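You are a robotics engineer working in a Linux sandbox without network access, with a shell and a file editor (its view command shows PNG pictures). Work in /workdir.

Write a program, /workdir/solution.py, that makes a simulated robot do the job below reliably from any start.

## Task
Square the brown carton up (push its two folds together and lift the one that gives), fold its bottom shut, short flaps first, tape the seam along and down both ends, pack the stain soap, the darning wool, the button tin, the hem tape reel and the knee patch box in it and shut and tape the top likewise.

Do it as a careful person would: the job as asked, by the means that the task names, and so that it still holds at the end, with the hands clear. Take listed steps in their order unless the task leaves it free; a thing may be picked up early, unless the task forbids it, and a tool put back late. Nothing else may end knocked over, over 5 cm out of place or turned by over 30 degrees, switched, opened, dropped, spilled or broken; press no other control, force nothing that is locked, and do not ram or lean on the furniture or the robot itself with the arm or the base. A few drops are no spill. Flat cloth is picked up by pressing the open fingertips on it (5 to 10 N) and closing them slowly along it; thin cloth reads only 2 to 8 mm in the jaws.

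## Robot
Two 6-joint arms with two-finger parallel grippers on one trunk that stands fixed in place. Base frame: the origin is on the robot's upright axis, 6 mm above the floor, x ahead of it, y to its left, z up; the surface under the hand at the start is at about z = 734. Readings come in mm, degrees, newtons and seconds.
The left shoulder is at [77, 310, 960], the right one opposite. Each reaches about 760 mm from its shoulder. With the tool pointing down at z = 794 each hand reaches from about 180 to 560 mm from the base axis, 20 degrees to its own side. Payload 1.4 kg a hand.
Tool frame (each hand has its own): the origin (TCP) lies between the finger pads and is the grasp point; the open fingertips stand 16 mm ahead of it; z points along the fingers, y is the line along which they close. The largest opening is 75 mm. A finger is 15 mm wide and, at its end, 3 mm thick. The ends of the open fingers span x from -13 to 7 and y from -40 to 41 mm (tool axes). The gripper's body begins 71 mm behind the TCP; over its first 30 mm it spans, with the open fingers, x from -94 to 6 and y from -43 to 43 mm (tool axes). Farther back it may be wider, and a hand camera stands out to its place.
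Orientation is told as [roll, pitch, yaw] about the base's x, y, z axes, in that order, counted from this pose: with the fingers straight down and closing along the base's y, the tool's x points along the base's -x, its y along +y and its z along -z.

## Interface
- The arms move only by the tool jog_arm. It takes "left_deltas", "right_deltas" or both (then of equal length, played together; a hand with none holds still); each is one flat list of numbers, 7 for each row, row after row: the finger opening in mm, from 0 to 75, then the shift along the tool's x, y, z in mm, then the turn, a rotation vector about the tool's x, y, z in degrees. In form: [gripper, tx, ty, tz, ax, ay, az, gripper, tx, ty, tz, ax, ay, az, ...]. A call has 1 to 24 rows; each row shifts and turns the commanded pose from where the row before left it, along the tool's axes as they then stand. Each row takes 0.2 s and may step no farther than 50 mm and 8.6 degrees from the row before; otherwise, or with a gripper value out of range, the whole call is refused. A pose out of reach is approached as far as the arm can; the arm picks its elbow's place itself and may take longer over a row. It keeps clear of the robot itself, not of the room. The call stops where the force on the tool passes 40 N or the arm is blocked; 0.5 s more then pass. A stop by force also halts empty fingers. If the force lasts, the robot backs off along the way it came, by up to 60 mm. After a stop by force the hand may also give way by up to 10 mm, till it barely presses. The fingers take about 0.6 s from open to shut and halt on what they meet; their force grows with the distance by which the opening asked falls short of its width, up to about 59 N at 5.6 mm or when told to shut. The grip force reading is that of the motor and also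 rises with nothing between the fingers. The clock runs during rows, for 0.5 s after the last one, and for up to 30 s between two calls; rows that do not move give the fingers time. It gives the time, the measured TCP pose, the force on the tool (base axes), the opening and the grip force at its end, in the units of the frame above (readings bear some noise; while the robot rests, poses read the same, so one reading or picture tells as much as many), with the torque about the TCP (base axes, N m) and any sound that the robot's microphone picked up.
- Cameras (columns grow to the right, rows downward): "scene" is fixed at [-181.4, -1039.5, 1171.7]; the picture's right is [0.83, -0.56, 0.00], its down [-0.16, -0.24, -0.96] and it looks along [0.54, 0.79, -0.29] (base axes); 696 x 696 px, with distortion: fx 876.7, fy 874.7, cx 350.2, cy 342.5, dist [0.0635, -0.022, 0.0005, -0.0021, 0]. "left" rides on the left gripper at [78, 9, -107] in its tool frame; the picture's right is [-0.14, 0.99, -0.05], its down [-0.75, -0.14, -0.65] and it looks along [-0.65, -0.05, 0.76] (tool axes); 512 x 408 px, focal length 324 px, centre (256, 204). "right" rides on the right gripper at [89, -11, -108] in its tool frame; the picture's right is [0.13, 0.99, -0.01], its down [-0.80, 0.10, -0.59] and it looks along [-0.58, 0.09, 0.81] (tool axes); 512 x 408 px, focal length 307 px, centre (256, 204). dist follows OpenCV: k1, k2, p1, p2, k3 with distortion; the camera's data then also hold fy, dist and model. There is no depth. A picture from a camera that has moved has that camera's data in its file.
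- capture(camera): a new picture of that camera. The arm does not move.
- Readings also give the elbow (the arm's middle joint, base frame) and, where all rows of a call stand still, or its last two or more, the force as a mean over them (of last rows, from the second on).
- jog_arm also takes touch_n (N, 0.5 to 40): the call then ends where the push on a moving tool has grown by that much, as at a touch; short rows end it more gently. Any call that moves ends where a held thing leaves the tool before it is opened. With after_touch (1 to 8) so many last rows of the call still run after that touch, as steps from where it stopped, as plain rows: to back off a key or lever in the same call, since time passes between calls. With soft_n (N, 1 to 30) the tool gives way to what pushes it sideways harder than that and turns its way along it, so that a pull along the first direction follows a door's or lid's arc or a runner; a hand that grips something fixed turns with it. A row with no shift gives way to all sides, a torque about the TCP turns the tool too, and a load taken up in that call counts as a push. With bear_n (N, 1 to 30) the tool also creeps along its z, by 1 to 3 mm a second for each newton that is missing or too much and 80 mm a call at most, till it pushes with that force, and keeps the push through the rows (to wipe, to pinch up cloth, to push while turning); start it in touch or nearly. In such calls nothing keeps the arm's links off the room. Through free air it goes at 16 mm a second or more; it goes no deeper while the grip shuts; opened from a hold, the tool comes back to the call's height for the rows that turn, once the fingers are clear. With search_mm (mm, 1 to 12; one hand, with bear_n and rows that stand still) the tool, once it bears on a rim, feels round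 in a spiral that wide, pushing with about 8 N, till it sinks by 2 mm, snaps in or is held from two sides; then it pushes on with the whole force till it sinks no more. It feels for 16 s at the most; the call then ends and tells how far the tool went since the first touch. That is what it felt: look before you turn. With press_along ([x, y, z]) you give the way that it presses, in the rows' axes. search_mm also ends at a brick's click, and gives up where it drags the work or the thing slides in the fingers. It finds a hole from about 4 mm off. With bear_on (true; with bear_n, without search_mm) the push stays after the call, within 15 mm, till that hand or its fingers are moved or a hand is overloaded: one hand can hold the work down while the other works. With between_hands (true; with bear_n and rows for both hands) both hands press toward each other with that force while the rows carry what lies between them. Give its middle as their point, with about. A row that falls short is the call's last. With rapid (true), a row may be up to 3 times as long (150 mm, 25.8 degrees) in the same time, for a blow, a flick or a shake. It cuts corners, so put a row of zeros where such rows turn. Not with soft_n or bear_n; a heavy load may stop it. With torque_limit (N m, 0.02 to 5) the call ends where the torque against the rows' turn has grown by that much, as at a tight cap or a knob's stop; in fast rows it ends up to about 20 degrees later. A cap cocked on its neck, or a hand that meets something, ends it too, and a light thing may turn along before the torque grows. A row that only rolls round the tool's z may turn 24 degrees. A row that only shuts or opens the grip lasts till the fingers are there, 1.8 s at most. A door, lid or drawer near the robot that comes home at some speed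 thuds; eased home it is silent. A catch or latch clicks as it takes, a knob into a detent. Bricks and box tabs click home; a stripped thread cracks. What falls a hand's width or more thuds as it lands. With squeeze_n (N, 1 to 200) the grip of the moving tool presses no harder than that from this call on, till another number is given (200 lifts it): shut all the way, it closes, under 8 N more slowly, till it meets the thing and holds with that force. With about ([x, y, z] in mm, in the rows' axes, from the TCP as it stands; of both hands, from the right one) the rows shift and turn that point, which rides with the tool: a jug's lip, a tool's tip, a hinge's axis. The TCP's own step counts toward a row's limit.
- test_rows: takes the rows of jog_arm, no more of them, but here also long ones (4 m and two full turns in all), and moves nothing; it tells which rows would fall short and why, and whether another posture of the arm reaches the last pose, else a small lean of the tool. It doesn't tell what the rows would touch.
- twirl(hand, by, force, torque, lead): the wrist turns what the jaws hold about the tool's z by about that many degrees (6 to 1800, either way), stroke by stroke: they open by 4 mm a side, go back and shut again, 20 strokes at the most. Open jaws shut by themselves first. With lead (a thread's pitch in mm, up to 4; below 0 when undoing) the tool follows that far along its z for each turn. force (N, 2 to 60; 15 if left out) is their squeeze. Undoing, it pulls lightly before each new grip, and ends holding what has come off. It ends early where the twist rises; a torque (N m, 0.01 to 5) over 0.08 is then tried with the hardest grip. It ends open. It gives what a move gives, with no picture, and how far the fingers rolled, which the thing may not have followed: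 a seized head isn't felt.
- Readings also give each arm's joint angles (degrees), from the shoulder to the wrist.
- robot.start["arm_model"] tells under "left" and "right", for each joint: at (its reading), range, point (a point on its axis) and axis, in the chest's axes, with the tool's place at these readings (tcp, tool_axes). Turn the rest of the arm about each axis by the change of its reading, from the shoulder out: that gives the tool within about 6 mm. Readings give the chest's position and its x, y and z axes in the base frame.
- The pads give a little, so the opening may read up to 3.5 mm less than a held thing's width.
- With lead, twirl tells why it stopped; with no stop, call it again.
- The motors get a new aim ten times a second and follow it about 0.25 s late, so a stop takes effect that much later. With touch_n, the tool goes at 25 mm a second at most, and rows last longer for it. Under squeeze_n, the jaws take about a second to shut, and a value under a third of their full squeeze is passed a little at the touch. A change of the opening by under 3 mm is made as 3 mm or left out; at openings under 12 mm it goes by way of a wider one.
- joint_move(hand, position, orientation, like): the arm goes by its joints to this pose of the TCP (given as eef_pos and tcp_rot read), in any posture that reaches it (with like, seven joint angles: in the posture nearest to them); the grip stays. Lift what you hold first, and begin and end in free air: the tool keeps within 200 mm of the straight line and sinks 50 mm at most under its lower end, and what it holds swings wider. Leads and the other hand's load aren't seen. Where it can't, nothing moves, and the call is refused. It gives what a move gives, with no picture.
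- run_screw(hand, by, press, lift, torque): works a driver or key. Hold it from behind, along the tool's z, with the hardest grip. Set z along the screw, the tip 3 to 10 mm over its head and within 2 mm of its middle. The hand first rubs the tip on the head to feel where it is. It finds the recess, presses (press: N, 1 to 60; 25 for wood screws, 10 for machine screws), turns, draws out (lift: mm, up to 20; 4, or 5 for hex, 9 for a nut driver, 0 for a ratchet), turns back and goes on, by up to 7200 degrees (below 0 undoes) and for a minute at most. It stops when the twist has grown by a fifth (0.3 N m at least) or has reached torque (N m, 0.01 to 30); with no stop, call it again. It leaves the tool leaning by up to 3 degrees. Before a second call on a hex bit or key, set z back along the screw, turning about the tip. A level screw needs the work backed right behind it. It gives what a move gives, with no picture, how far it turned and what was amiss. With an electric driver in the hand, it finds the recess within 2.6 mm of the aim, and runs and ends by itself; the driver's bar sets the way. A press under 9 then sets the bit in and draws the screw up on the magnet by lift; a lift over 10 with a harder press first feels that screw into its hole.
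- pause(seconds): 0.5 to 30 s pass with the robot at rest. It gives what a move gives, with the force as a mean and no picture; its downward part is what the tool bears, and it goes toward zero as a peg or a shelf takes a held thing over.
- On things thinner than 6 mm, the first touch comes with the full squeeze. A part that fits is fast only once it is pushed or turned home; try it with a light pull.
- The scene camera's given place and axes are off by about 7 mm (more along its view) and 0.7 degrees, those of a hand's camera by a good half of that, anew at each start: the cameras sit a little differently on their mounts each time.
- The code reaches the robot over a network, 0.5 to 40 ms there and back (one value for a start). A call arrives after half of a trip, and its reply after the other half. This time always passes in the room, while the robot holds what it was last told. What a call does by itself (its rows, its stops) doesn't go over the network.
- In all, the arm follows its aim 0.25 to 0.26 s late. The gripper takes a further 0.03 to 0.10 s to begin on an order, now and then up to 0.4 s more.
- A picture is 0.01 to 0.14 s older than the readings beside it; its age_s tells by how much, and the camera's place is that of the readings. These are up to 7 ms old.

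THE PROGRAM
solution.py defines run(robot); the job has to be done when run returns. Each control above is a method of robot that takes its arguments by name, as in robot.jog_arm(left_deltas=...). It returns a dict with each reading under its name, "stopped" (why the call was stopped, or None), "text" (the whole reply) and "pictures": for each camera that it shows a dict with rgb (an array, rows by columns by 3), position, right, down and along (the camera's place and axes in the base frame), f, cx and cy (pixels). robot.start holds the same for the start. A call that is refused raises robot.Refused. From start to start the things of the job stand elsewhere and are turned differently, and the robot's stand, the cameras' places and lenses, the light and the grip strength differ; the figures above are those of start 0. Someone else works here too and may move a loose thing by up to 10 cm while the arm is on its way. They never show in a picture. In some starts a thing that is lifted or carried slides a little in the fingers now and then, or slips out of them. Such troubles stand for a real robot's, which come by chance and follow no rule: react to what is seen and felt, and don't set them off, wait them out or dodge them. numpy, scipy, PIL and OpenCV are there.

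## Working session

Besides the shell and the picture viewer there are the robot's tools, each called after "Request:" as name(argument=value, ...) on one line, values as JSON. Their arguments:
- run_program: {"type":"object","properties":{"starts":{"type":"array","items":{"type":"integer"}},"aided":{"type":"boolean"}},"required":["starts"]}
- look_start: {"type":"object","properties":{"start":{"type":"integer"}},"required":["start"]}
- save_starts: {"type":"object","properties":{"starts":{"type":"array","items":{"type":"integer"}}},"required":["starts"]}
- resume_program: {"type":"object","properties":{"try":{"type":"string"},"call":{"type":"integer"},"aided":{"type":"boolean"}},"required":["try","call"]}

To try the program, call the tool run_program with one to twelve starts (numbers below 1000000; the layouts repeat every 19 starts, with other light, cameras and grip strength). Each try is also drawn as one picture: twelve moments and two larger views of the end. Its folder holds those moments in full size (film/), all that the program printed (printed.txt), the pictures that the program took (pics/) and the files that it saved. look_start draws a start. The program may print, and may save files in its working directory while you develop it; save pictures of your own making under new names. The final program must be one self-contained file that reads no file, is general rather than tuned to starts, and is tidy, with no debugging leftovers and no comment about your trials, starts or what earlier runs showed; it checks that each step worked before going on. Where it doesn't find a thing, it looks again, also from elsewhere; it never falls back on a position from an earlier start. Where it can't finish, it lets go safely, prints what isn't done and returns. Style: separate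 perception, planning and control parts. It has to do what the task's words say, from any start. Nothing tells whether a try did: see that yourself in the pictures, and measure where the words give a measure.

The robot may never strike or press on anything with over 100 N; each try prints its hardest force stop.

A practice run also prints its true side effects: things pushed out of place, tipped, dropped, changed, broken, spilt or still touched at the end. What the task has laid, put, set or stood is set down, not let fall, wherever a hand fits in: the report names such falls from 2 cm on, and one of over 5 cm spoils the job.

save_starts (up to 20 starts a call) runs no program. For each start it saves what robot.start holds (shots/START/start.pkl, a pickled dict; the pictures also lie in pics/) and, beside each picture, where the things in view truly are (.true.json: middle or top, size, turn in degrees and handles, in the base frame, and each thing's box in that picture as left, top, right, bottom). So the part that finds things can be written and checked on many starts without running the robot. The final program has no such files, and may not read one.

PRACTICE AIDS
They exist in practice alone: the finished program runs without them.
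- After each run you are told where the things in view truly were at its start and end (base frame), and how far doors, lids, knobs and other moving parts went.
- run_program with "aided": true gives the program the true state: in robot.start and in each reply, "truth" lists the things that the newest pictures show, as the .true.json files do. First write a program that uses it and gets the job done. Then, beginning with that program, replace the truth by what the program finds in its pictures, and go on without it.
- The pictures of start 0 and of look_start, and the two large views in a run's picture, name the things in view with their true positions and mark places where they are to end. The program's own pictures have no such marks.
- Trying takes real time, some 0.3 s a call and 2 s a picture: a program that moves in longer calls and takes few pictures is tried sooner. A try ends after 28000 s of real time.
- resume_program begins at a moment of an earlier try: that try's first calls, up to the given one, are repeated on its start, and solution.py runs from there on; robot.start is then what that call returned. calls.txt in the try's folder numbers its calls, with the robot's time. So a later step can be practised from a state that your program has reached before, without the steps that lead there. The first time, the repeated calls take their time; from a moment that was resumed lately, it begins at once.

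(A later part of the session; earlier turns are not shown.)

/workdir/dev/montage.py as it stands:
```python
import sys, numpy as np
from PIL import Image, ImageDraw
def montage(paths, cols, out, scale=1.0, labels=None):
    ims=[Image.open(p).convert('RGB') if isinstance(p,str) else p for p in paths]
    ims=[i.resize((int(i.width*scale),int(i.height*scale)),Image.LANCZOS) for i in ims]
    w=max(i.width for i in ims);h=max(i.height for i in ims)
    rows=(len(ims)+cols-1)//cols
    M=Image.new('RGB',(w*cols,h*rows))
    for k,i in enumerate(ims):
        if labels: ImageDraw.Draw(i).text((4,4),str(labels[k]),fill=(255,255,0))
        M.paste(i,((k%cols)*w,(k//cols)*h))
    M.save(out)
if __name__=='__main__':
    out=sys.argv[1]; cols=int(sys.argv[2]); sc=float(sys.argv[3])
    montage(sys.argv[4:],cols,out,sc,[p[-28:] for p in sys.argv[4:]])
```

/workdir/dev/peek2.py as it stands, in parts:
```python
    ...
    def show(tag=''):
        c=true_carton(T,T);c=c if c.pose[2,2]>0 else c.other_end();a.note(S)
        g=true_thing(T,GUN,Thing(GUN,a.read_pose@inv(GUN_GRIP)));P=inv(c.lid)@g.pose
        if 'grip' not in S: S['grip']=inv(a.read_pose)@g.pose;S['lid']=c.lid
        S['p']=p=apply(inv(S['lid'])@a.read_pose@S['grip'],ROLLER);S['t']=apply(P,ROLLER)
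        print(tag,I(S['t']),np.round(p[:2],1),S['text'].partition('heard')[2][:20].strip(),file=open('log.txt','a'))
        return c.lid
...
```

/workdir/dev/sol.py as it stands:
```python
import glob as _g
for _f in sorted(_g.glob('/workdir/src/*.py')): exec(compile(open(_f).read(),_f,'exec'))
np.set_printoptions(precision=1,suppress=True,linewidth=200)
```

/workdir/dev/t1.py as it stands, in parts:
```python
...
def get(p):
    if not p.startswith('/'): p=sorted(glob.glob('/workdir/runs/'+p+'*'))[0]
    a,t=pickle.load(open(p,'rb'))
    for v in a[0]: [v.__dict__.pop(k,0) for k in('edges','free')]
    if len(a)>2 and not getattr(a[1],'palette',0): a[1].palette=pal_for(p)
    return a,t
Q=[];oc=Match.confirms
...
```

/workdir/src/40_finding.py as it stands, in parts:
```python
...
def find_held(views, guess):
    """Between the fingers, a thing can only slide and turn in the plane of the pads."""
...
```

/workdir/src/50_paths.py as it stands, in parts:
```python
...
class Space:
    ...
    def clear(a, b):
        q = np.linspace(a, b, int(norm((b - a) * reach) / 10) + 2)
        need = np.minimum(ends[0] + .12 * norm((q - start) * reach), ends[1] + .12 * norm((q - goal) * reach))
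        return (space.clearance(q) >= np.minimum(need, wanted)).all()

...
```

```bash
cd /workdir && cat src/40_finding.py src/35_fitting.py
```

```text
# ============================================================== perception: finding things

def palette_of(views, carton):
    """Each camera's white and its tint of the table, as told by the flat carton's colour."""
    palette = {}
    on_card = apply(carton.left_fold, list(product(range(30, 350, 20), range(-100, 101, 20), [10])))
    beside = apply(carton.left_fold, list(product(range(30, 400, 10), (-160, -145, 145, 160), [0])))
    for hand in HANDS:
        card, table = (np.nanmedian([view.colours(spots) for view in views if view.hand == hand], (0, 1))
                       for spots in (on_card, beside))
        white = card * (1.13, 1.36, 1.83)
        palette[hand] = Light(white, tint_of(table / white))
    return palette


def find_flat(views, body, heights, reach, turns):
    """Find a flat body by its edges: roughly as seen from overhead at some heights, then exactly in the views."""
    match, top, found = Match(views, body), corners_of(body.blocks())[:, 2].max(), []
    for height in heights:
        overhead = Match([Overhead(views, height)], body)
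        for peak in overhead.sweep(body.moved(shift(0, 0, height - top) @ body.pose), reach, 10, turns, 3):
            found.append(overhead.refine(partial(nudged, peak), (10, 10, .1, .1, .1, 5), (3, 2, 2)))
    body = match.refine(partial(nudged, match.best(found, 3)), (20, 20, 10, .5, .5, 8))
    return body if match.confirms(body) else None


def best_views(views, middle):
    """The views in the order of how much they show of the table about a point."""
    spots = middle + list(product(range(-140, 141, 35), range(-100, 101, 25), [0]))
    return sorted(views, key=lambda view: -np.isfinite(view.colours(spots)).sum() * unit(place(view.pose) - middle)[2])


def find_scene(views):
    """The flat carton, the tray to its left with the goods on it, and the gun to its right; None if one is missing."""
    flat = Carton(np.eye(4)).lying(shift(470, 25, 0) @ turn('z', -90), 2)
    carton = find_flat(views, flat, TABLE_AT_MOST - vec(12, 21, 30), (150, 250), np.arange(-44, 45, 4))
    if not carton:
        return None
    floor, fold = carton.pose[2, 3] - flat.pose[2, 3], carton.left_fold[1, 3]
    tray = find_flat(views, Thing(TRAY, shift(460, fold + 160, 0)), [floor + 6], 130, np.arange(-90, 90, 4))
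    if not tray:
        return None
    scene = Scene(floor, carton, {TRAY: tray}, palette_of(views, carton))
    for guess in [Thing(GUN, shift(460, fold - 520, 0))] + [Thing(name, tray.pose) for name in GOODS]:
        guess = scene.resting(guess)
        best = best_views(views, place(guess.pose))
        scene.things[guess.name] = find_thing(best[:5], scene, guess, 160) or find_thing(best[4:10], scene, guess, 160)
        if not scene.things[guess.name]:
            return None
    return scene


def set_down(carton, floor):
    """The carton on the table, on the side that is nearest to facing it."""
    sides = [axis(carton.pose, 'z'), axis(carton.wall(0), 'y'), axis(carton.wall(1), 'y')]
    up = max((side * np.sign(side[2]) for side in sides), key=lambda side: side[2])
    carton = nudged(carton, np.r_[0 * Z, np.degrees(np.cross(up, Z))])
    return carton.moved(shift(0, 0, floor - corners_of(carton.blocks())[:, 2].min()) @ carton.pose)


def sheared(carton, corner):
    return carton.lying(carton.left_fold, corner) if carton.pose[2, 1] > .9 else replace(carton, corner=corner)


def shows_tape(view, light, carton):
    """Whether the seam is of a deeper orange than the flaps beside it, nearly all the way."""
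    on, off = (tint_of(view.colours(apply(carton.lid, vec(np.arange(-100, 101, 10)[:, None], np.r_[ys, -ys], 0)))
                       / light.white).mean(1) @ (1, .3) for ys in (np.arange(6, 13), np.arange(45, 59, 2)))
    return carton.pose[2, 2] > .9 and (on > off + 12).sum() > 4 + 3 * (on <= off + 12).sum()


def fit_carton(match, guess):
    """Search the carton's place, the angle of its walls and of each flap by turns, then refine them together."""
    def scan(build, values, blur):
        return build(values[match.score(build(values), blur).argmax()])

    def reshaped(carton, blur):
        if carton.pose[2, 1] > .9:
            return scan(partial(sheared, carton), np.arange(2., 105, 2), blur)
        for k in LONG + SHORT if free_flaps else ():
            angles = np.arange(-12., 96 if k in LONG else 115, 3)
            scores = match.score(carton.folded([k], angles), blur) - 2 * np.minimum(np.abs(angles - guess.upper[k]), 25)
            carton = carton.folded([k], angles[scores.argmax()])
        return carton

    def refined(carton, blurs):
        def build(x):
            walls = nudged(sheared(carton, carton.corner + x[..., 6]), x)
            return replace(walls, upper=tuple((carton.upper + x[..., 7:]).T))
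        return match.refine(build, [20, 20, 2, .4, .4, 8, 5] + [4 if free_flaps else .5] * 4, blurs)

    free_flaps = guess.pose[2, 2] > .9 and not guess.shut
    peaks = match.sweep(guess, 130, 16, np.arange(-32, 33, 8), 6, 2)
    carton = match.best([refined(reshaped(peak, 4), (7, 6, 5, 4, 3, 3)) for peak in [guess] + peaks])
    return refined(reshaped(carton, 2), (3, 2, 2, 1.5, 1.5))


def find_carton(views, scene, guesses, carried=()):
    match = Match(views, guesses[0], scene.palette, [*scene.screens(), *carried])
    fits = [fit_carton(match, set_down(replace(guess, taped=False), scene.floor)) for guess in guesses]
    taped = [replace(fit, taped=True) for fit in fits
             if fit.shut and any(shows_tape(view, scene.palette[view.hand], fit) for view in views)]
    carton = match.best(list(filter(match.confirms, taped)) or fits)
    return carton if match.confirms(carton) else None


def find_thing(views, scene, guess, reach):
    """The thing within reach of where it was; a box may have been tipped over."""
    def fit(tipped):
        thing = scene.resting(replace(guess, tipped=tipped))
        match = Match(views, thing, None if browned else scene.palette, scene.screens(thing.name))
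        if thing.name == GUN:
            peaks = match.sweep(thing, reach, 10, np.arange(-48, 49, 6), 4)
            peaks += map(thing.moved, peaks[0].pose @ shift(ROLL) @ turn('z', vec(-7, -3, 3, 7)) @ shift(-ROLL))
        else:
            peaks = match.sweep(thing, reach, 8, [0] if thing.round else np.arange(-90, 90, 12), 4)
        thing = match.best([match.refine(partial(nudged, scene.resting(peak)), (10, 10, 1.5, .4, .4, 8))
                            for peak in [thing] + peaks])
        return thing if match.confirms(thing) else None

    browned = guess.shape[0].paint == 'white' and scene.holds(guess)        # by the glow of the walls
    may_tip = guess.name in GOODS and not guess.round and len(views) > 1
    return fit(guess.tipped) or (fit(not guess.tipped) if may_tip else None)


def find_held(views, guess):
    """Between the fingers, a thing can only slide and turn in the plane of the pads."""
    def slid(x):
        return guess.moved(guess.pose @ shift(guess.handle + x[..., :3]) @ turn('y', x[..., 3]) @ shift(-guess.handle))

    def fit(spread):
        first = best_of(lambda x: match.score(slid(x), 3) - 8 * ((x / spread)**2).sum(1), spread, 0, 4, 200)[0]
        return match.refine(lambda x: slid(first + x), (3, .8, 2.5, 2.5), (4, 3, 3, 2, 2))

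    match = Match(views, guess)
    return next(filter(match.confirms, map(fit, ((6, 1.5, 5, 5), (18, 1.5, 8, 10)))), None)


NOTICED = 12        # a smaller shift may be no more than the cameras' own error


def apart(one, other):
    return norm((corners_of(one.blocks()) - corners_of(other.blocks()))[:, :2]).mean()


def still_there(views, scene, body, carried=()):
    """The body where the pictures show it; None if they speak against its being about where it is believed to be."""
    match = Match(views, body, scene.palette, [*scene.screens(body.name), *carried])
    found = match.refine(partial(nudged, body), (6, 6, 2, .5, .5, 3), (9, 8, 7, 6, 5, 4, 3, 3))
    hit, length = np.ravel(match.tally(found, 3))[:2]
    return found if apart(found, body) < 2 * NOTICED and hit > .6 * length - 50 else None
# ============================================================== perception: fitting models to pictures

# A tint is how much redder than green and how much yellower than blue a colour is, in percent.
# Each paint has its palest tint, and how far its hue may stray.
PAINTS = {'card': (15, 31, .25), 'wood': (13, 26, .25), 'tape': (28, 50, .25), 'red': (50, 28, .2),
          'yellow': (6, 70, .2), 'purple': (10, -19, .5), 'teal': (-26, -14, .15), 'green': (-20, 9, .2)}
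GLOSSY = ('yellow', 'purple', 'teal', 'green')      # glare may wash these out
Light = namedtuple('Light', 'white table')
Marks = namedtuple('Marks', 'vectors kind block')
Sight = namedtuple('Sight', 'spots pixel across slant bare length area')
Tally = namedtuple('Tally', 'hit length painted area')
FACE, CREASE, OUTLINE = range(3)


def tint_of(balanced):
    return np.log(balanced + np.float32(.03)) @ np.float32([[100, 50], [-100, 50], [0, -100]])


def likeness(picture, paint, palette):
    """For each pixel, from -1 to 1, how much more it looks like the paint than like the table or the room."""
    if paint is None or palette is None:
        return np.zeros(picture.free.shape, np.int8)
    light = palette[picture.hand]
    balanced = cv2.GaussianBlur(picture.rgb / np.float32(light.white), (0, 0), 1.2)
    red, yellow = np.moveaxis(tint_of(balanced), -1, 0)

    def off(tint, palest, deepest):
        a, b = tint[0], tint[1] / 2
        depth = np.clip((red * a + yellow / 2 * b) / (a * a + b * b + 1), palest, deepest)
        return np.sqrt((red - depth * a)**2 + (yellow / 2 - depth * b)**2)

    if paint == 'white':
        return np.clip(np.minimum(3 - off((0, 0), 0, 0) / 4, 8 * balanced[..., 1] - 3), -1, .5)
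    room = np.minimum(off(light.table, -.5, 1.2), 6 + PAINTS[paint][2] * off((0, 0), 0, 0))
    glare = np.clip(np.maximum(balanced / 1.2, picture.rgb / 250).max(-1) * 10 - 9, 0, paint in GLOSSY)
    return np.clip((room - off(PAINTS[paint], 1, 6)) / 5, glare - 1, 1) * np.minimum(8 * balanced.max(-1), 1)


@cache
def marks_on(half, drum, spacing):
    """Marks on a block's faces and edges: a place, a step along the edge and the normals on both sides of each."""
    def spread(a, b, apart):
        count = int(norm(b - a) / apart + .7)
        return [a + (b - a) * (k + .5) / count for k in range(count)]

    def edge(a, b, kind, *normals, share=1):
        spots = spread(a, b, spacing)
        return [(kind, (spot, share * (b - a) / len(spots), *normals)) for spot in spots]

    def face(a, b, up, normal):
        spots = [spot for foot in spread(a, b, 2 * spacing) for spot in spread(foot, foot + up, 2 * spacing)]
        area = normal * norm(b - a) * norm(up) / max(len(spots), 1)
        return [(FACE, (spot, 0 * Z, area, area)) for spot in spots if not drum or norm(spot[:2]) < half[0]]

    half = vec(*half)
    angles = np.arange(0, 360, 20) if drum else vec(45, 135, 225, 315)
    ring = vec(cos(angles), sin(angles), 0) * half * (1.015 if drum else 2**.5)
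    normals = unit(np.cross(np.roll(ring, -1, 0) - ring, Z))
    board, top, marks = half.min() < 5, half * Z, []
    for k, (a, b) in enumerate(zip(ring, np.roll(ring, -1, 0))):
        marks += edge(a + top, b + top, OUTLINE if board else CREASE, normals[k], Z)
        marks += edge(a - top, b - top, CREASE, normals[k], -Z)
        marks += edge(a - top, a + top, OUTLINE if drum or board else CREASE, normals[k], normals[k - 1],
                      share=.6 if board else 1)
        marks += [] if drum else face(a - top, b - top, 2 * top, normals[k])
    for side in (1, -1):
        marks += face(half * (-1, -1, side), half * (1, -1, side), 2 * half * Y, side * Z)
    return tuple(map(np.array, zip(*marks)))


def marks_of(blocks, spacing):
    """All marks of a body, so arranged that one product with its blocks' poses places them."""
    parts = []
    for k, block in enumerate(blocks):
        kind, own = marks_on(tuple(block.half), block.drum, spacing)
        slots = np.zeros((4, len(blocks), 4, len(kind)), np.float32)
        slots[:, k, :3], slots[0, k, 3] = own.transpose(1, 2, 0), 1
        parts.append((slots.reshape(4, 4 * len(blocks), -1), kind, np.full(len(kind), k)))
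    return Marks(*(np.concatenate(part, -1) for part in zip(*compress(parts, (block.paint for block in blocks)))))


def sight_of(picture, marks, blocks, around=None):
    """Where the marks fall in each trial of a body, and how many pixels of edge or face each one shows.

    Blocks hide marks only if those around the body are given.
    """
    poses = np.concatenate(np.broadcast_arrays(*(block.pose for block in blocks)), -1)
    rows = np.float32(inv(picture.pose) @ poses).reshape(-1, 4, poses.shape[-1])[:, :3].swapaxes(0, 1)
    at, along, first, second = (rows @ vectors for vectors in marks.vectors)
    facing, other_facing, scale = -(at * first).sum(0), -(at * second).sum(0), picture.focal / np.maximum(at[2], 30)
    spots = at[:2] * scale + np.float32(picture.centre)[:, None, None]
    along = (along[:2] - at[:2] * along[2] * scale / picture.focal) * scale
    length = np.sqrt(along[0]**2 + along[1]**2 + 1e-9)
    bare = np.where(marks.kind == OUTLINE, facing * other_facing < 0, np.maximum(facing, other_facing) > 0)
    for k, (pose, half, _, drum) in enumerate([] if around is None else blocks + around):
        into = np.float32(inv(pose) @ picture.pose).reshape(-1, 4, 4)[:, :3]
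        slow = 1 / (into[..., :3] @ at.swapaxes(0, 1) + 1e-6)
        middle, reach = -into[..., 3:] * slow, np.abs(slow) * np.float32(half * (1 - .2 * drum * (1 - Z)) + .5)[:, None]
        enter, leave = (middle - reach).max(1), (middle + reach).min(1)
        bare &= (enter > np.minimum(leave, 1)) | (leave < 0) | (marks.block == k)
    pixel = picture.pixel(spots)
    seen = picture.free[pixel] & (at[2] > 30) & bare
    slant = np.int8(np.arctan2(along[1], along[0]) * (SLANTS / np.pi) + (SLANTS + .5)) % SLANTS
    area = facing * scale**3 / picture.focal
    return Sight(spots, pixel, np.array([-along[1], along[0]]) / length, slant, bare,
                 length * (seen & (marks.kind != FACE)), area * (seen & (marks.kind == FACE)))


class Match:
    """Weighs poses and shapes of a body against the edges and colours in some pictures."""

    def __init__(self, pictures, body, palette=None, around=()):
        blocks = body.blocks()
        self.pictures, self.palette, self.around = pictures, palette, list(around)
        self.marks = marks_of(blocks, 5 if max(blocks[0].half) < 70 else 14)
        self.common = .8 if palette and blocks[0].paint == 'card' else 0     # much else is brown, too
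        self.paints = []
        for picture in pictures:
            maps = {paint: likeness(picture, paint, palette) for paint in {block.paint for block in blocks}}
            self.paints.append(np.array(list(maps.values())))
        self.layer = np.array([list(maps).index(block.paint) for block in blocks])

    def tally(self, body, blur, marks=None):
        """Given each picture's marks, nothing is taken to hide them."""
        blocks, sums = body.blocks(), 0
        hits = np.float32(np.exp(-(np.arange(256) / 4 / blur)**2 / 2))
        for picture, paints, own in zip(self.pictures, self.paints, marks or [self.marks] * len(self.pictures)):
            sight = sight_of(picture, own, blocks, None if marks else self.around)
            sums += np.sum([sight.length * hits[picture.edges[(sight.slant, *sight.pixel)]], sight.length,
                            sight.area * paints[(self.layer[own.block], *sight.pixel)], sight.area], -1)
        return Tally(*sums)

    def score(self, body, blur=1.5, marks=None):
        tally = self.tally(body, blur, marks)
        return tally.hit - .35 * tally.length + (tally.painted - (0 if marks else self.common) * tally.area) / 20

    def confirms(self, body):
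        """Enough edges must fit; the better they do, the more the colour may be off."""
        hit, length, painted, area = np.ravel(self.tally(body, 1.5))
        return hit > .52 * length + 20 and painted >= -(.1 + 1.5 * over(hit / length, .65)) * area

    def best(self, bodies, blur=1.5):
        return max(bodies, key=lambda body: self.score(body, blur)[0])

    def sweep(self, body, reach, step, turns, blur, count=3):
        """The best few places of the body on a level grid about where it is."""
        turned, marks = nudged(body, vec(0, 0, 0, 0, 0, turns)).blocks(), []
        for picture in self.pictures:
            bare = sight_of(picture, self.marks, turned, self.around).bare.mean(0) > .3
            kept = np.random.default_rng(0).permutation(np.flatnonzero(bare))[:200]
            marks.append(Marks(*(part[..., kept] for part in self.marks)))
        xs, ys = (step * np.arange(-(r // step), r // step + 1) for r in np.broadcast_to(reach, 2))
        trials = np.array([(x, y, 0, 0, 0, yaw) for x in xs for y in ys for yaw in turns], float)
        scores = np.concatenate([self.score(nudged(body, some), blur, marks)
                                 for some in np.array_split(trials, len(trials) // 250 + 1)])
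        found = []
        for _ in range(count):
            peak = trials[scores.argmax()]
            scores[norm((trials - peak) / (step, step, 1, 1, 1, 8)) < 2.5] = -np.inf
            found.append(nudged(body, peak))
        return found

    def refine(self, build, spread, blurs=(6, 5, 4, 3, 3, 2, 2, 1.5, 1.5)):
        """The body, built from parameters that lie about so far from zero, whose edges fit best."""
        spread, offsets = np.array(spread, float), np.arange(-15, 16)
        x, steps = 0 * spread, .1 * np.eye(len(spread) + 1, len(spread), -1)
        for blur in blurs:
            trials = build(x + steps).blocks()
            blocks = [block._replace(pose=block.pose.reshape(-1, 4, 4)[0]) for block in trials]
            stiffness, pull = np.diag(spread**-2), -x / spread**2
            for picture in self.pictures:
                shown = sight_of(picture, self.marks, blocks, self.around).length[0] > 0
                sight = sight_of(picture, Marks(*(part[..., shown] for part in self.marks)), trials)
                spots, across = sight.spots[:, :1], sight.across[:, :1]
                away = picture.edges[(sight.slant[0], *picture.pixel(spots + offsets[:, None] * across))] / 4
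                shares = np.exp(-2 * away**2 - (offsets[:, None] / blur)**2 / 2)
                slopes = ((sight.spots[:, 1:] - spots) * across).sum(0) / .1
                weights = sight.length[0] / 25 / blur / (shares.sum(0) + .3)
                stiffness += slopes * weights * shares.sum(0) @ slopes.T
                pull += slopes * weights @ (offsets @ shares)
            x += np.linalg.solve(stiffness, pull)
        return build(x)


def nudged(body, x):
    """The body shifted, and turned about its middle, by the first six parameters."""
    middle = place(body.pose)
    return body.moved(shift(middle + x[..., :3]) @ spin(x[..., 3:6]) @ shift(-middle) @ body.pose)
```

```bash
cd /workdir && cat src/20_things.py src/50_paths.py
```

```text
# ============================================================== model: things

LENGTH, WIDTH, HEIGHT, FLAP, BOARD = 220, 150, 101.4, 75, 3.5
SHORT, LONG = (0, 2), (1, 3)
CARTON, GUN, TRAY = 'carton', 'tape gun', 'tray'


@dataclass(frozen=True)
class Carton:
    """Frame at the middle of the walls, x along the long ones, z toward the end being worked on.

    Walls 0 to 3 face +x, +y, -x, -y. A flap's angle is 0 in line with its wall and 90 when shut.
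    """
    pose: np.ndarray
    corner: float = 90.0
    upper: tuple = (0, 0, 0, 0)
    lower: tuple = (0, 0, 0, 0)
    taped: bool = False
    name = CARTON

    def wall(self, k):
        """Frame in the middle of a wall: y outward, z as the carton's."""
        side = WIDTH / 2 * vec(cos(self.corner), sin(self.corner), 0)
        own = shift(side) if k % 2 else shift(LENGTH / 2, 0, 0) @ turn('z', self.corner - 180)
        return self.pose @ turn('z', 180 * (k // 2)) @ own @ shift(0, BOARD / 2, 0)

    def flap(self, k, angle=None, lower=False):
        """Frame on the middle of a flap's crease: y out of its outer face, z toward its free edge."""
        if angle is None:
            angle = (self.lower if lower else self.upper)[k]
        rise = HEIGHT / 2 - (0 if k % 2 else 4)
        return self.wall(k) @ turn('y', 180 * lower) @ shift(0, 0, rise) @ turn('x', angle)

    def wall_block(self, k):
        half = vec(LENGTH, BOARD, HEIGHT) / 2 if k % 2 else vec(WIDTH, BOARD, HEIGHT - 8) / 2
        return Block(self.wall(k), half, 'card')

    def flap_block(self, k, angle=None, lower=False):
        return Block(self.flap(k, angle, lower) @ shift(0, 0, FLAP / 2),
                     vec((LENGTH if k % 2 else WIDTH) / 2 - 3, BOARD / 2, FLAP / 2), 'card')

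    def blocks(self, without=()):
        return ([self.wall_block(k) for k in range(4)]
                + [self.flap_block(k, lower=True) for k in range(4)]
                + [self.flap_block(k) for k in range(4) if k not in without])

    def folded(self, flaps, angle):
        return replace(self, upper=tuple(angle if k in flaps else a for k, a in enumerate(self.upper)))

    @property
    def shut(self):
        """Only tape keeps the long flaps this far down."""
        return min(self.upper[k] for k in LONG) > 78

    def moved(self, pose):
        return replace(self, pose=pose)

    def other_end(self):
        """The same carton, told from its other end."""
        def mirrored(angles):
            return angles[2], angles[1], angles[0], angles[3]
        return Carton(self.pose @ turn('y', 180), 180 - self.corner, mirrored(self.lower), mirrored(self.upper))

    @property
    def left_fold(self):
        """While it lies on its side: frame under the left fold, x to the right fold, z up."""
        along, up = LENGTH / 2 + WIDTH / 2 * cos(self.corner), BOARD + WIDTH / 2 * sin(self.corner)
        return self.pose @ turn('x', -90) @ shift(-along, 0, -up)

    def lying(self, left_fold, corner):
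        carton = replace(self, pose=np.eye(4), corner=corner)
        return carton.moved(left_fold @ inv(carton.left_fold))

    @property
    def lid(self):
        """Frame on the middle of the shut long flaps, x along the seam toward the robot."""
        return self.pose @ shift(0, 0, (HEIGHT + BOARD) / 2) @ turn('z', 180 * (self.pose[..., 0, 0] > 0))


# The tape gun lies on its side: x runs from the handle to the roller, z up.
HANDLE, ROLL, ROLLER = vec(-93.5, -17.2, 0), vec(38.5, 7.5, 0), vec(141.5, -50.5, 0)
ROLLER_RADIUS = 12
GOODS = ('stain soap', 'darning wool', 'button tin', 'hem tape reel', 'knee patch box')
SHAPES = {
    GUN: [Block(shift(HANDLE), vec(60, 9.5, 16), 'red'), Block(shift(ROLL), vec(54, 54, 23), 'tape', True),
          Block(shift(ROLL), vec(37, 37, 24), 'red', True), Block(shift(ROLLER), vec(12, 12, 26), None, True),
          Block(shift(118, -32, 0), vec(20, 14, 29))],
    TRAY: [Block(np.eye(4), vec(145, 95, 3), 'wood')],
    'stain soap': [Block(np.eye(4), vec(75, 45, 28) / 2, 'yellow')],
    'darning wool': [Block(np.eye(4), vec(80, 50, 40) / 2, 'purple')],
    'button tin': [Block(np.eye(4), vec(54, 54, 27) / 2, 'teal', True)],
    'hem tape reel': [Block(np.eye(4), vec(50, 50, 28) / 2, 'white', True)],
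    'knee patch box': [Block(np.eye(4), vec(70, 45, 22) / 2, 'green')],
}


@dataclass(frozen=True)
class Thing:
    """A rigid thing; the goods are gripped across their y. A tipped box lies on its long side."""
    name: str
    pose: np.ndarray
    tipped: bool = False

    @property
    def shape(self):
        return [block._replace(half=block.half[[0, 2, 1]]) if self.tipped else block for block in SHAPES[self.name]]

    @property
    def half(self):
        return np.max([block.half for block in self.shape], 0)

    @property
    def handle(self):
        return place(self.shape[0].pose)

    @property
    def round(self):
        return self.shape[0].drum

    @property
    def width(self):
        return 2 * self.shape[0].half[1]

    @property
    def weight(self):
        return 4.4 if self.name == GUN else .5

    @property
    def squeeze(self):
        return 200 if self.name == GUN else 22

    def moved(self, pose):
        return replace(self, pose=pose)

    def blocks(self):
        return [block._replace(pose=self.pose @ block.pose) for block in self.shape]

    def balls(self):
        """Balls that roughly fill the thing."""
        balls = []
        for pose, half, _, drum in self.blocks():
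            radius = min(half.min(), 14)
            ring = np.arange(0, 360, 60)
            spots = np.r_[vec(cos(ring), sin(ring), 1), vec(sin(ring), cos(ring), -1)] if drum else CORNERS
            centres = apply(pose, np.unique((spots * (half - radius) / 2).round() * 2, axis=0))
            balls += [(*centre, radius) for centre in centres]
        return np.array(balls)


class Scene:
    """Where everything is believed to be, and where the work is done."""

    def __init__(self, floor, carton, things, palette=None):
        self.floor, self.carton, self.things, self.palette = floor, carton, things, palette
        self.doubts = []        # other ways in which the carton may stand, till it is seen again
        self.gun_at_rest = None
        self.offered = set()    # goods that the left hand has been asked to pass on
        far = max(570, corners_of(carton.blocks())[:, 0].max()) + 70
        self.backdrop = Block(shift(far, 0, floor) @ turn('y', 25) @ shift(200, 0, 0), vec(200, 900, 330))
        tray_side = corners_of(things[TRAY].blocks())[:, 1].min()
        line = min(tray_side - 110, -170)
        self.sideways = 425, min(tray_side - 150, -195), -85
        self.upturned = 445, line, -13

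    def blocks(self, without=None):
        """All but the carton."""
        bodies = [thing for name, thing in self.things.items() if name != without] + self.doubts
        return [self.backdrop] + [block for body in bodies for block in body.blocks()]

    def screens(self, without=CARTON):
        """The solid parts that may hide something from a camera."""
        return [block for body in (self.carton, *self.things.values()) for block in body.blocks()
                if block.paint and body.name not in (without, TRAY)]

    def standing(self, carton, x, y, yaw):
        """The carton upright on the table at that place."""
        carton = carton.moved(shift(x, y, 0) @ turn('z', yaw))
        return carton.moved(shift(0, 0, self.floor - corners_of(carton.blocks())[:, 2].min()) @ carton.pose)

    def resting(self, thing):
        """The thing level on the table, or on the tray, the carton's bottom or packed goods if it is over them."""
        def within(body, half):
            return (np.abs(apply(inv(level(body.pose)), place(thing.pose)))[:2] < half[:2]).all()

        tray = self.things[TRAY]
        rise = 2 * max(tray.half[2] * within(tray, tray.half), BOARD * within(self.carton, vec(LENGTH, WIDTH) / 2))
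        tops = [other.pose[2, 3] + other.half[2] for other in self.things.values()
                if other.name != thing.name and self.holds(other) and within(other, other.half + 14)]
        return thing.moved(level(thing.pose, max([self.floor + rise, *tops]) + thing.half[2]))

    def holds(self, thing):
        return (np.abs(apply(inv(self.carton.pose), place(thing.pose))) < vec(LENGTH, WIDTH, HEIGHT) / 2).all()

    def packed(self, thing):
        """Whether it lies in the carton where the short flaps pass it."""
        balls = thing.balls()
        flaps = [self.carton.flap_block(k, angle) for k in SHORT for angle in range(80, 141, 5)]
        return self.holds(thing) and (block_distance(balls[:, :3], flaps) > balls[:, 3] - 4).all()
# ============================================================== planning: free paths

@dataclass
class Space:
    """What one arm has to keep clear of."""
    hand: str
    carried: np.ndarray
    floor: float
    blocks: list
    other: tuple = None

    def besides(self, blocks):
        return replace(self, blocks=self.blocks + blocks)

    def clearance(self, q):
        centres, radii = arm_balls(self.hand, q, self.carried)
        gap = np.minimum(centres[..., 2] - self.floor, block_distance(centres, BODY + self.blocks))
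        if self.other is not None:
            there, size = self.other
            squares = (centres**2).sum(-1)[..., None] + (there**2).sum(-1)[..., None, :]
            apart = np.sqrt(np.abs(squares - 2 * centres @ np.swapaxes(there, -1, -2))) - size
            gap = np.minimum(gap, apart.min(-1) - 30)
        wrist_ahead = 264 * sin(q[..., 1]) + 252 * cos(q[..., 1] + q[..., 2] - 14) + 74 * cos(q[..., 1:4].sum(-1))
        return np.minimum((gap - radii).min(-1), wrist_ahead - 40)

    def ease(self, tools, enough=15):
        """The lesser of the joints' room (degrees) and the clearance (mm) at each tool pose."""
        q = inverse(self.hand, tools)
        return np.minimum(np.minimum(joint_room(q) - 3, self.clearance(q)), enough)

    def least(self, *tools, enough=12):
        """For each trial, along the first axis, the least ease of all its poses."""
        return np.min([self.ease(poses, enough).reshape(len(poses), -1).min(1) for poses in tools], 0)


def free_path(space, start, goal, wanted=25):
    """Joint angles at the corners of a clear path, by two growing trees."""
    reach = vec(8, 8, 7, 5, 4, 3)
    ends = space.clearance(np.array([start, goal])) - 2

    def clear(a, b):
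        q = np.linspace(a, b, int(norm((b - a) * reach) / 10) + 2)
        need = np.minimum(ends[0] + .12 * norm((q - start) * reach), ends[1] + .12 * norm((q - goal) * reach))
        return (space.clearance(q) >= np.minimum(need, wanted)).all()

    def straighten(path):
        kept, k = [path[0]], 0
        while k < len(path) - 1:
            k = next((j for j in range(len(path) - 1, k + 1, -1) if clear(path[k], path[j])), k + 1)
            kept.append(path[k])
        return kept

    if clear(start, goal):
        return [start, goal]
    rng = np.random.default_rng(0)
    trees = ([[start]], [[goal]])
    for k in range(600):
        target = start + rng.random() * (goal - start) + rng.normal(size=6) * min(8 + k / 4, 45)
        target = np.clip(target, LOWEST + 6, HIGHEST - 6)
        branch = min(trees[k % 2], key=lambda b: norm((b[-1] - target) * reach))
        step = target - branch[-1]
        new = branch[-1] + step * min(1, rng.uniform(40, 200) / norm(step * reach))
        if not clear(branch[-1], new):
            continue
        trees[k % 2].append(branch + [new])
        facing = min(trees[1 - k % 2], key=lambda b: norm((b[-1] - new) * reach))
        if clear(new, facing[-1]):
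            path = straighten(branch + [new] + facing[::-1])
            path = [q for a, b in zip(path, path[1:]) for q in np.linspace(a, b, 4, endpoint=False)] + path[-1:]
            return straighten(path[::-1])[::1 if k % 2 else -1]
    if wanted > 10:
        return free_path(space, start, goal, wanted / 2)
    raise Trouble(f'the {space.hand} arm has no clear way')
```

```bash
cd /workdir && cat src/70_control.py; cat dev/t1.py; cat dev/y1.py; cat dev/use
```

```text
# ============================================================== control: arms

def told_pose(picture):
    return frame(picture['position'], picture['along'], picture['right'])


class Arm:
    """One soft arm: its calibration, where it is meant to be and what was last commanded."""

    def __init__(self, hand, reading):
        self.hand = hand
        SHOULDER[hand], ZERO[hand] = MOUNTED[hand], np.zeros(6)
        self.sag = np.zeros(6)          # lag of the joints that is left over in free air
        self.opening = 75.0
        self.push = np.zeros(3)         # force that the tool is to exert at its working point
        self.point = TIP
        self.held = None                # the thing that it carries, in the tool frame
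        self.weight = 0.0
        self.pinching = False
        self.note(reading)
        self.restart(self.read_pose)
        self.told_mount = self.mount = inv(self.read_pose) @ told_pose(reading['pictures'][hand])

    def note(self, reading):
        side = 1 if self.hand == 'right' else -1
        q = reading[f'{self.hand}_joint angles']
        self.read = vec(side * q[0], q[1], q[3] - 90, q[4], side * (90 - q[5]), side * q[6])
        roll, pitch, yaw = reading[f'{self.hand}_tcp_rot']
        self.read_pose = (shift(reading[f'{self.hand}_eef_pos']) @ turn('z', yaw) @ turn('y', pitch)
                          @ turn('x', roll) @ turn('y', 180))
        self.gap = reading[f'{self.hand}_opening']
        self.told = dict(position=place(self.read_pose).tolist(), orientation=[roll, pitch, yaw], like=list(q))

    @property
    def lag(self):
        return told_joints(self.hand, self.command) - self.read

    @property
    def joints(self):
        return true_joints(self.hand, self.read, self.lag)

    @property
    def pose(self):
        return forward(self.hand, self.joints)

    @property
    def force(self):
        """Force exerted at the working point, from the joints' lag."""
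        poses = chain(self.hand, self.read)
        doubt = FRICTION + DRAG * np.abs(gravity(poses))
        per_newton = levers(poses, apply(poses[6], self.point)) / (STIFFNESS * doubt)[:, None]
        return np.linalg.lstsq(per_newton, (self.lag - self.slack - self.sag) / doubt, rcond=None)[0]

    @property
    def emptied(self):
        """Whether the fingers have shut where the held thing was."""
        return self.held is not None and self.gap < self.held.width - 8

    @property
    def load(self):
        """The held thing in the base frame."""
        return self.held.moved(self.pose @ self.held.pose)

    @property
    def tip(self):
        return apply(self.pose, self.point)

    @property
    def miss(self):
        """What the working point lacks of its aim."""
        return apply(self.aim, self.point) - self.tip

    def spring(self, way):
        """The force that moves the working point this way against the arm's softness."""
        lever = levers(chain(self.hand, self.joints), self.tip)
        return np.linalg.solve(lever.T @ (lever * np.radians(1000) / STIFFNESS[:, None]), way)

    def balls(self, opening):
        own = hand_balls(self.hand, opening)
        return own if self.held is None else np.r_[own, self.held.balls()]

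    def correct(self, errors):
        q = inverse(self.hand, self.aim)
        SHOULDER[self.hand], ZERO[self.hand] = MOUNTED[self.hand] + shoulder_error(errors), errors[:6]
        self.aim, self.mount = forward(self.hand, q), remount(self.mount, errors)

    def learn_sag(self):
        if self.held is None and not self.push.any():
            self.sag = self.sag + .1 * np.clip(self.lag - self.slack - self.sag, -.5, .5)

    def row(self, aim, opening, push):
        """The row that brings the tool to aim, leading it by friction, load and the wanted push."""
        q = inverse(self.hand, aim)
        poses = chain(self.hand, q)
        torque = levers(poses, apply(aim, self.point)) @ push
        if self.held is not None:
            torque += levers(poses, place(aim @ self.held.pose)) @ Z * self.weight
        friction = FRICTION + DRAG * np.abs(gravity(poses) - torque)
        self.slack = np.clip(self.slack + 3 * (q - inverse(self.hand, self.aim)), -friction, friction)
        lead = self.slack + self.sag + torque / STIFFNESS
        motors = 2 * q - true_joints(self.hand, q, lead) + lead
        command = told_tool(self.hand, np.clip(motors, LOWEST + .5, HIGHEST - .5))
        step = inv(self.command) @ command
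        step = between(np.eye(4), step, 1 / max(1, norm(place(step)) / 49, norm(rotvec_of(step)) / 8.4))
        self.aim, self.opening, self.push, self.command = aim, opening, push, self.command @ step
        return [float(x) for x in (opening, *place(step), *rotvec_of(step))]

    def restart_aim(self):
        """Take the place where the tool is for its aim."""
        self.aim, self.push = self.pose, at_most(self.force, 10)

    def restart(self, command):
        self.command, self.slack, self.push = command, np.zeros(6), np.zeros(3)
        self.aim = self.pose


Move = namedtuple('Move', 'poses opening push', defaults=(None, None, None))


class Motion:
    """Plays tool paths on the robot."""

    def __init__(self, robot):
        self.robot = robot
        self.arms = {hand: Arm(hand, robot.start) for hand in HANDS}
        self.heard = ''
        for hand in HANDS:
            self.restart(hand)

    def restart(self, hand):
        """Rows count from a command that cannot be read, so set it to the pose in which the arm stands."""
        arm = self.arms[hand]
        command = arm.read_pose
        with suppress(self.robot.Refused):
            self.note(self.robot.joint_move(hand=hand, **arm.told))
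        arm.restart(command)

    def note(self, reply):
        self.heard += reply['text'].partition('heard')[2]
        for arm in self.arms.values():
            arm.note(reply)

    def wait(self, seconds):
        self.note(self.robot.pause(seconds=seconds))

    def play(self, moves, pace=10, rows=1, rest=0, **options):
        """Lead each hand through its Move's poses, pace mm a row, in at least so many rows a stretch."""
        tracks = {}
        stretches = max(1 if m.poses is None else len(np.reshape(m.poses, (-1, 4, 4))) for m in moves.values())
        for hand, move in moves.items():
            arm = self.arms[hand]
            now = (arm.aim, arm.opening, arm.push)
            goals = [old if new is None else new for old, new in zip(now, move)]
            tracks[hand] = [np.concatenate([[old], np.broadcast_to(new, (stretches, *np.shape(old)))])
                            for old, new in zip(now, goals)]
        steps = []
        for k in range(stretches):
            changes = [inv(poses[k]) @ poses[k + 1] for poses, _, _ in tracks.values()]
            count = int(np.ceil(max(rows, *(max(norm(place(c)) / pace, norm(rotvec_of(c)) / min(pace / 3, 5.5))
                                            for c in changes))))
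            for s in np.arange(1, count + 1) / count:
                steps.append({hand: (between(poses[k], poses[k + 1], s), (1 - s) * gaps[k] + s * gaps[k + 1],
                                     (1 - s) * pushes[k] + s * pushes[k + 1])
                              for hand, (poses, gaps, pushes) in tracks.items()})
        for hand in moves:
            if joint_room(inverse(hand, np.array([step[hand][0] for step in steps]))).min() < -2:
                raise Trouble(f'the {hand} arm cannot reach')
        steps += steps[-1:] * rest
        for first in range(0, len(steps), 24):
            self.send({hand: [x for step in steps[first:first + 24] for x in self.arms[hand].row(*step[hand])]
                       for hand in moves}, options)

    def send(self, rows, options):
        try:
            reply = self.robot.jog_arm(**options, **{f'{hand}_deltas': rows[hand] for hand in rows})
            self.note(reply)
        except self.robot.Refused as refusal:
            reply = dict(stopped=refusal, text='')
        short = [self.arms[hand] for hand in rows if 'out of reach' in reply['text']]
        if reply['stopped'] or any(norm(arm.miss) > 22 for arm in short):
            for hand in HANDS:
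                self.restart(hand)
            raise Trouble(f"a move was cut short ({reply['stopped'] or 'out of reach'})")
        for arm in short:
            wanted = arm.aim, arm.push
            self.restart(arm.hand)
            arm.aim, arm.push = wanted
        if any(arm.emptied for arm in self.arms.values()):
            raise Trouble('a thing slipped out of the fingers')

    def other_arm(self, hand):
        other = self.arms[OTHER[hand]]
        return arm_balls(other.hand, other.joints, other.balls(other.gap))

    def view(self, hand):
        arm = self.arms[hand]
        picture = self.robot.capture(camera=hand)['pictures'][hand]
        q = true_joints(hand, told_joints(hand, told_pose(picture) @ inv(arm.told_mount)), arm.lag)
        return View(hand, np.uint8(picture['rgb']), picture['f'], vec(picture['cx'], picture['cy']) - .5,
                    q, arm.mount, arm.gap, forward(hand, q) @ arm.mount, self.other_arm(hand))

    def travel(self, space, goal, opening=None):
        """Go through free air to a tool pose; the fingers spread only once they are well on their way."""
        hand, arm = space.hand, self.arms[space.hand]
        pace = 20 if arm.held else 32
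        corners = free_path(space, inverse(hand, arm.aim), inverse(hand, goal))
        way = []
        for a, b in zip(corners, corners[1:]):
            fine = forward(hand, np.linspace(a, b, 11))
            changes = inv(fine[:-1]) @ fine[1:]
            count = int(10.5 * max(norm(place(changes)).max(), 6 * norm(rotvec_of(changes)).max()) / pace) + 4
            speed = np.minimum(np.minimum(np.arange(count), np.arange(count)[::-1]) + 1, 4)
            way += [a + s * (b - a) for s in np.cumsum(speed) / speed.sum()]
        if opening is not None:
            opening = np.minimum(opening, np.interp(np.linspace(0, 1, len(way)), (.4, .8), (arm.opening, 75)))
        self.play({hand: Move(forward(hand, np.array(way)), opening)}, pace=40, rest=1)
        arm.learn_sag()
"""offline test of finders: dev/py dev/t1.py PATTERN"""
from ov import *
import sol
def pal_for(p):
    k=p.split('start')[1].split('/')[0];f='/tmp/pal%s.pkl'%k
    if not os.path.exists(f):
        (V,),S=load('*start%s/d_*_find_scene'%k);pickle.dump(palette_of(V,S.carton),open(f,'wb'))
    return pickle.load(open(f,'rb'))
def get(p):
    if not p.startswith('/'): p=sorted(glob.glob('/workdir/runs/'+p+'*'))[0]
    a,t=pickle.load(open(p,'rb'))
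    for v in a[0]: [v.__dict__.pop(k,0) for k in('edges','free')]
    if len(a)>2 and not getattr(a[1],'palette',0): a[1].palette=pal_for(p)
    return a,t
Q=[];oc=Match.confirms
def conf(s,b):
    h,l,p,a=np.ravel(s.tally(b,1.5));ok=oc(s,b);Q.append((b,'%d%%/%d c%d%s'%(100*h/(l+1),l,100*p/(a+1),'' if ok else ' REJ')));return ok
Match.confirms=conf
def diff(f,t):
    if isinstance(f,Carton):
        t=like(t,f);return '%s y%.0f sq%.0f%+.0f u%s%s'%(I(place(f.pose)-place(t.pose)),wrap(heading(f.pose)-heading(t.pose)),t.corner,f.corner-t.corner,I(t.upper),I(np.r_[f.upper]-t.upper))
    return f.name.split()[-1]+I(place(f.pose)-place(t.pose))+('' if SHAPES[f.name][0].drum else 'y%.0f'%wrap(heading(f.pose)-heading(t.pose),180))
if __name__=='__main__':
  for pat in sys.argv[1:]:
    for p in sorted(glob.glob('/workdir/runs/'+pat+'*')):
        a,t=get(p);name=p.split('/')[-1][7:-4];Q.clear();t0=time.process_time();r=getattr(sol,name)(*a);tag='%s/%s %.1fs'%(p.split('/')[3].replace('_start',':'),p.split('/')[4][3:6],time.process_time()-t0)
        if name=='find_scene': print(tag,'; '.join(diff(b,t.carton if isinstance(b,Carton) else t.things[b.name]).split(' sq')[0]+' '+q for b,q in Q))
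        elif isinstance(r,(bool,np.bool_)): print(tag,r,t,end='; ')
        else: print(tag,*(diff(b,t)+' '+q for b,q in Q[-1:]))
b.attempt(tape_the_seam);raise Stop
#!/bin/bash
# dev/use "until='3step', real='all'"   (resume state is found by the hands' places)
printf "import sys; sys.path.insert(0,'/workdir/dev')\nimport lab\ndef run(robot): lab.run(robot,%s)\n" "$1" > /workdir/solution.py
```

```bash
cd /workdir && dev/py dev/t1.py '083_start*/d_*find_held' '081_start*/d_*find_held' 2>&1 | grep gun; cat dev/ov.py | head -50
```

```text
083:144/321 0.3s gun[2 0 -4]y-2 54%/402 c0 REJ
083:144/366 0.3s gun[-4 -3 5]y-1 67%/280 c0
083:144/825 0.1s gun[-3 -2 -1]y-3 73%/552 c0
083:144/869 0.1s gun[-5 -5 4]y-7 72%/405 c0
083:148/325 0.3s gun[-7 2 -6]y-1 51%/776 c0 REJ
083:148/371 0.2s gun[2 2 -7]y-1 59%/511 c0
083:148/896 0.3s gun[-5 1 -7]y-2 53%/743 c0 REJ
083:148/940 0.3s gun[2 1 -4]y-1 66%/481 c0
081:134/313 0.1s gun[3 -1 -7]y-1 54%/814 c0
081:134/359 0.1s gun[3 0 -2]y5 66%/516 c0
081:134/832 0.3s gun[0 -2 -4]y-1 36%/818 c0 REJ
081:134/876 0.3s gun[-5 -5 3]y-9 54%/456 c0 REJ
081:135/303 0.3s gun[-1 -1 -7]y-1 44%/1002 c0 REJ
081:135/348 0.2s gun[1 -2 -3]y-3 57%/640 c0
081:135/787 0.3s gun[-2 1 -7]y-1 47%/996 c0 REJ
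081:135/832 0.1s gun[0 -1 -4]y-0 60%/749 c0
081:136/326 0.2s gun[-4 -3 1]y-3 67%/539 c0
081:136/371 0.1s gun[-9 -2 3]y-2 58%/305 c0
081:136/810 0.3s gun[-1 -4 -4]y-3 58%/830 c0
081:136/855 0.3s gun[-3 0 -3]y-1 67%/520 c0
081:137/303 0.2s gun[0 -3 -2]y-2 59%/752 c0
081:137/348 0.2s gun[2 -4 -3]y-1 63%/453 c0
081:137/824 0.1s gun[0 -2 -3]y-1 55%/770 c0
081:137/869 0.1s gun[1 -2 -3]y-0 61%/578 c0
081:138/320 0.3s gun[2 0 -6]y-4 47%/1155 c0 REJ
081:138/365 0.3s gun[3 0 2]y5 47%/858 c0 REJ
081:138/829 0.3s gun[-5 -4 7]y-6 33%/1087 c0 REJ
081:138/874 0.3s gun[2 -2 2]y1 44%/866 c0 REJ
081:139/303 0.2s gun[-4 -3 0]y-1 77%/752 c0
081:139/348 0.2s gun[-3 -5 4]y-1 79%/454 c0
081:139/817 0.1s gun[-3 -4 -2]y-2 81%/753 c0
081:139/861 0.1s gun[-2 -5 2]y0 70%/555 c0
081:140/318 0.2s gun[0 -2 -5]y-1 55%/814 c0
081:140/363 0.2s gun[3 -2 3]y-1 71%/509 c0
081:140/881 0.2s gun[0 -3 -5]y-1 57%/827 c0
081:140/925 0.1s gun[0 -1 3]y-1 82%/455 c0
081:141/314 0.1s gun[-2 -3 -4]y-1 71%/636 c0
081:141/359 0.2s gun[0 0 -1]y-0 72%/343 c0
081:141/844 0.1s gun[-3 -3 -7]y-1 71%/582 c0
081:141/888 0.1s gun[-2 0 -2]y-1 70%/455 c0
"""overlay of truth (and optional found) on dumped views"""
from lab import *
from PIL import Image
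from montage import montage
EDG=[(i,j) for i in range(8) for j in range(i) if np.abs(CORNERS[i]-CORNERS[j]).sum()==2]
def draw(im,view,blocks,col,s):
    for b in blocks:
        if b.drum:
            a=np.arange(0,361,15);L=[apply(b.pose,vec(cos(a),sin(a),z)*b.half) for z in(-1,1)]
        else: c=apply(b.pose,CORNERS*b.half);L=[np.linspace(c[i],c[j],8) for i,j in EDG]
        for l in L:
            l=l[(l-place(view.pose))@axis(view.pose,'z')>30]
            if len(l)>1: cv2.polylines(im,[np.int32(((view.project(l)+.5)*s-.5)*8)],False,col,1,cv2.LINE_AA,3)
def bl(x):
    if isinstance(x,Scene): return x.carton.blocks()+[b for t in x.things.values() for b in t.blocks()]
    return x.blocks() if hasattr(x,'blocks') else []
def show(items,s=1,cols=3,out='a'):
    ims=[]
    for v,*bs in items:
        im=cv2.resize(v.rgb,None,fx=s,fy=s,interpolation=cv2.INTER_CUBIC if s>1 else cv2.INTER_AREA)
        for b,c in zip(bs,((0,255,0),(255,0,255),(0,200,255))): draw(im,v,bl(b),c,s)
        ims.append(Image.fromarray(im[::-1,::-1]))
    montage(ims,cols,'/workdir/view/%s.png'%out,1,['%d%s'%(i,it[0].hand[0]) for i,it in enumerate(items)])
def load(p): return pickle.load(open(sorted(glob.glob('/workdir/runs/'+p+'*'))[0],'rb'))
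if __name__=='__main__':
    it=[]
    for p in sys.argv[3:]:
        a,t=load(p);it+=[(v,t if bl(t) else a[2] if len(a)>2 else None) for v in a[0]]
    show(it,float(sys.argv[1]),int(sys.argv[2]))
```

```bash
cd /workdir && cat > dev/fh.py <<'E'
from t1 import *
it=[]
for p in sys.argv[1:]:
    a,t=get(p);Q.clear();r=sol.find_held(*a)
    it.append((a[0][0],t,Q[0][0]))
show(it,1.3,2)
E
dev/py dev/fh.py 083_start144/d_0321 083_start148/d_0325 081_start134/d_0832 081_start138/d_0829
```

```text
(no output)
```

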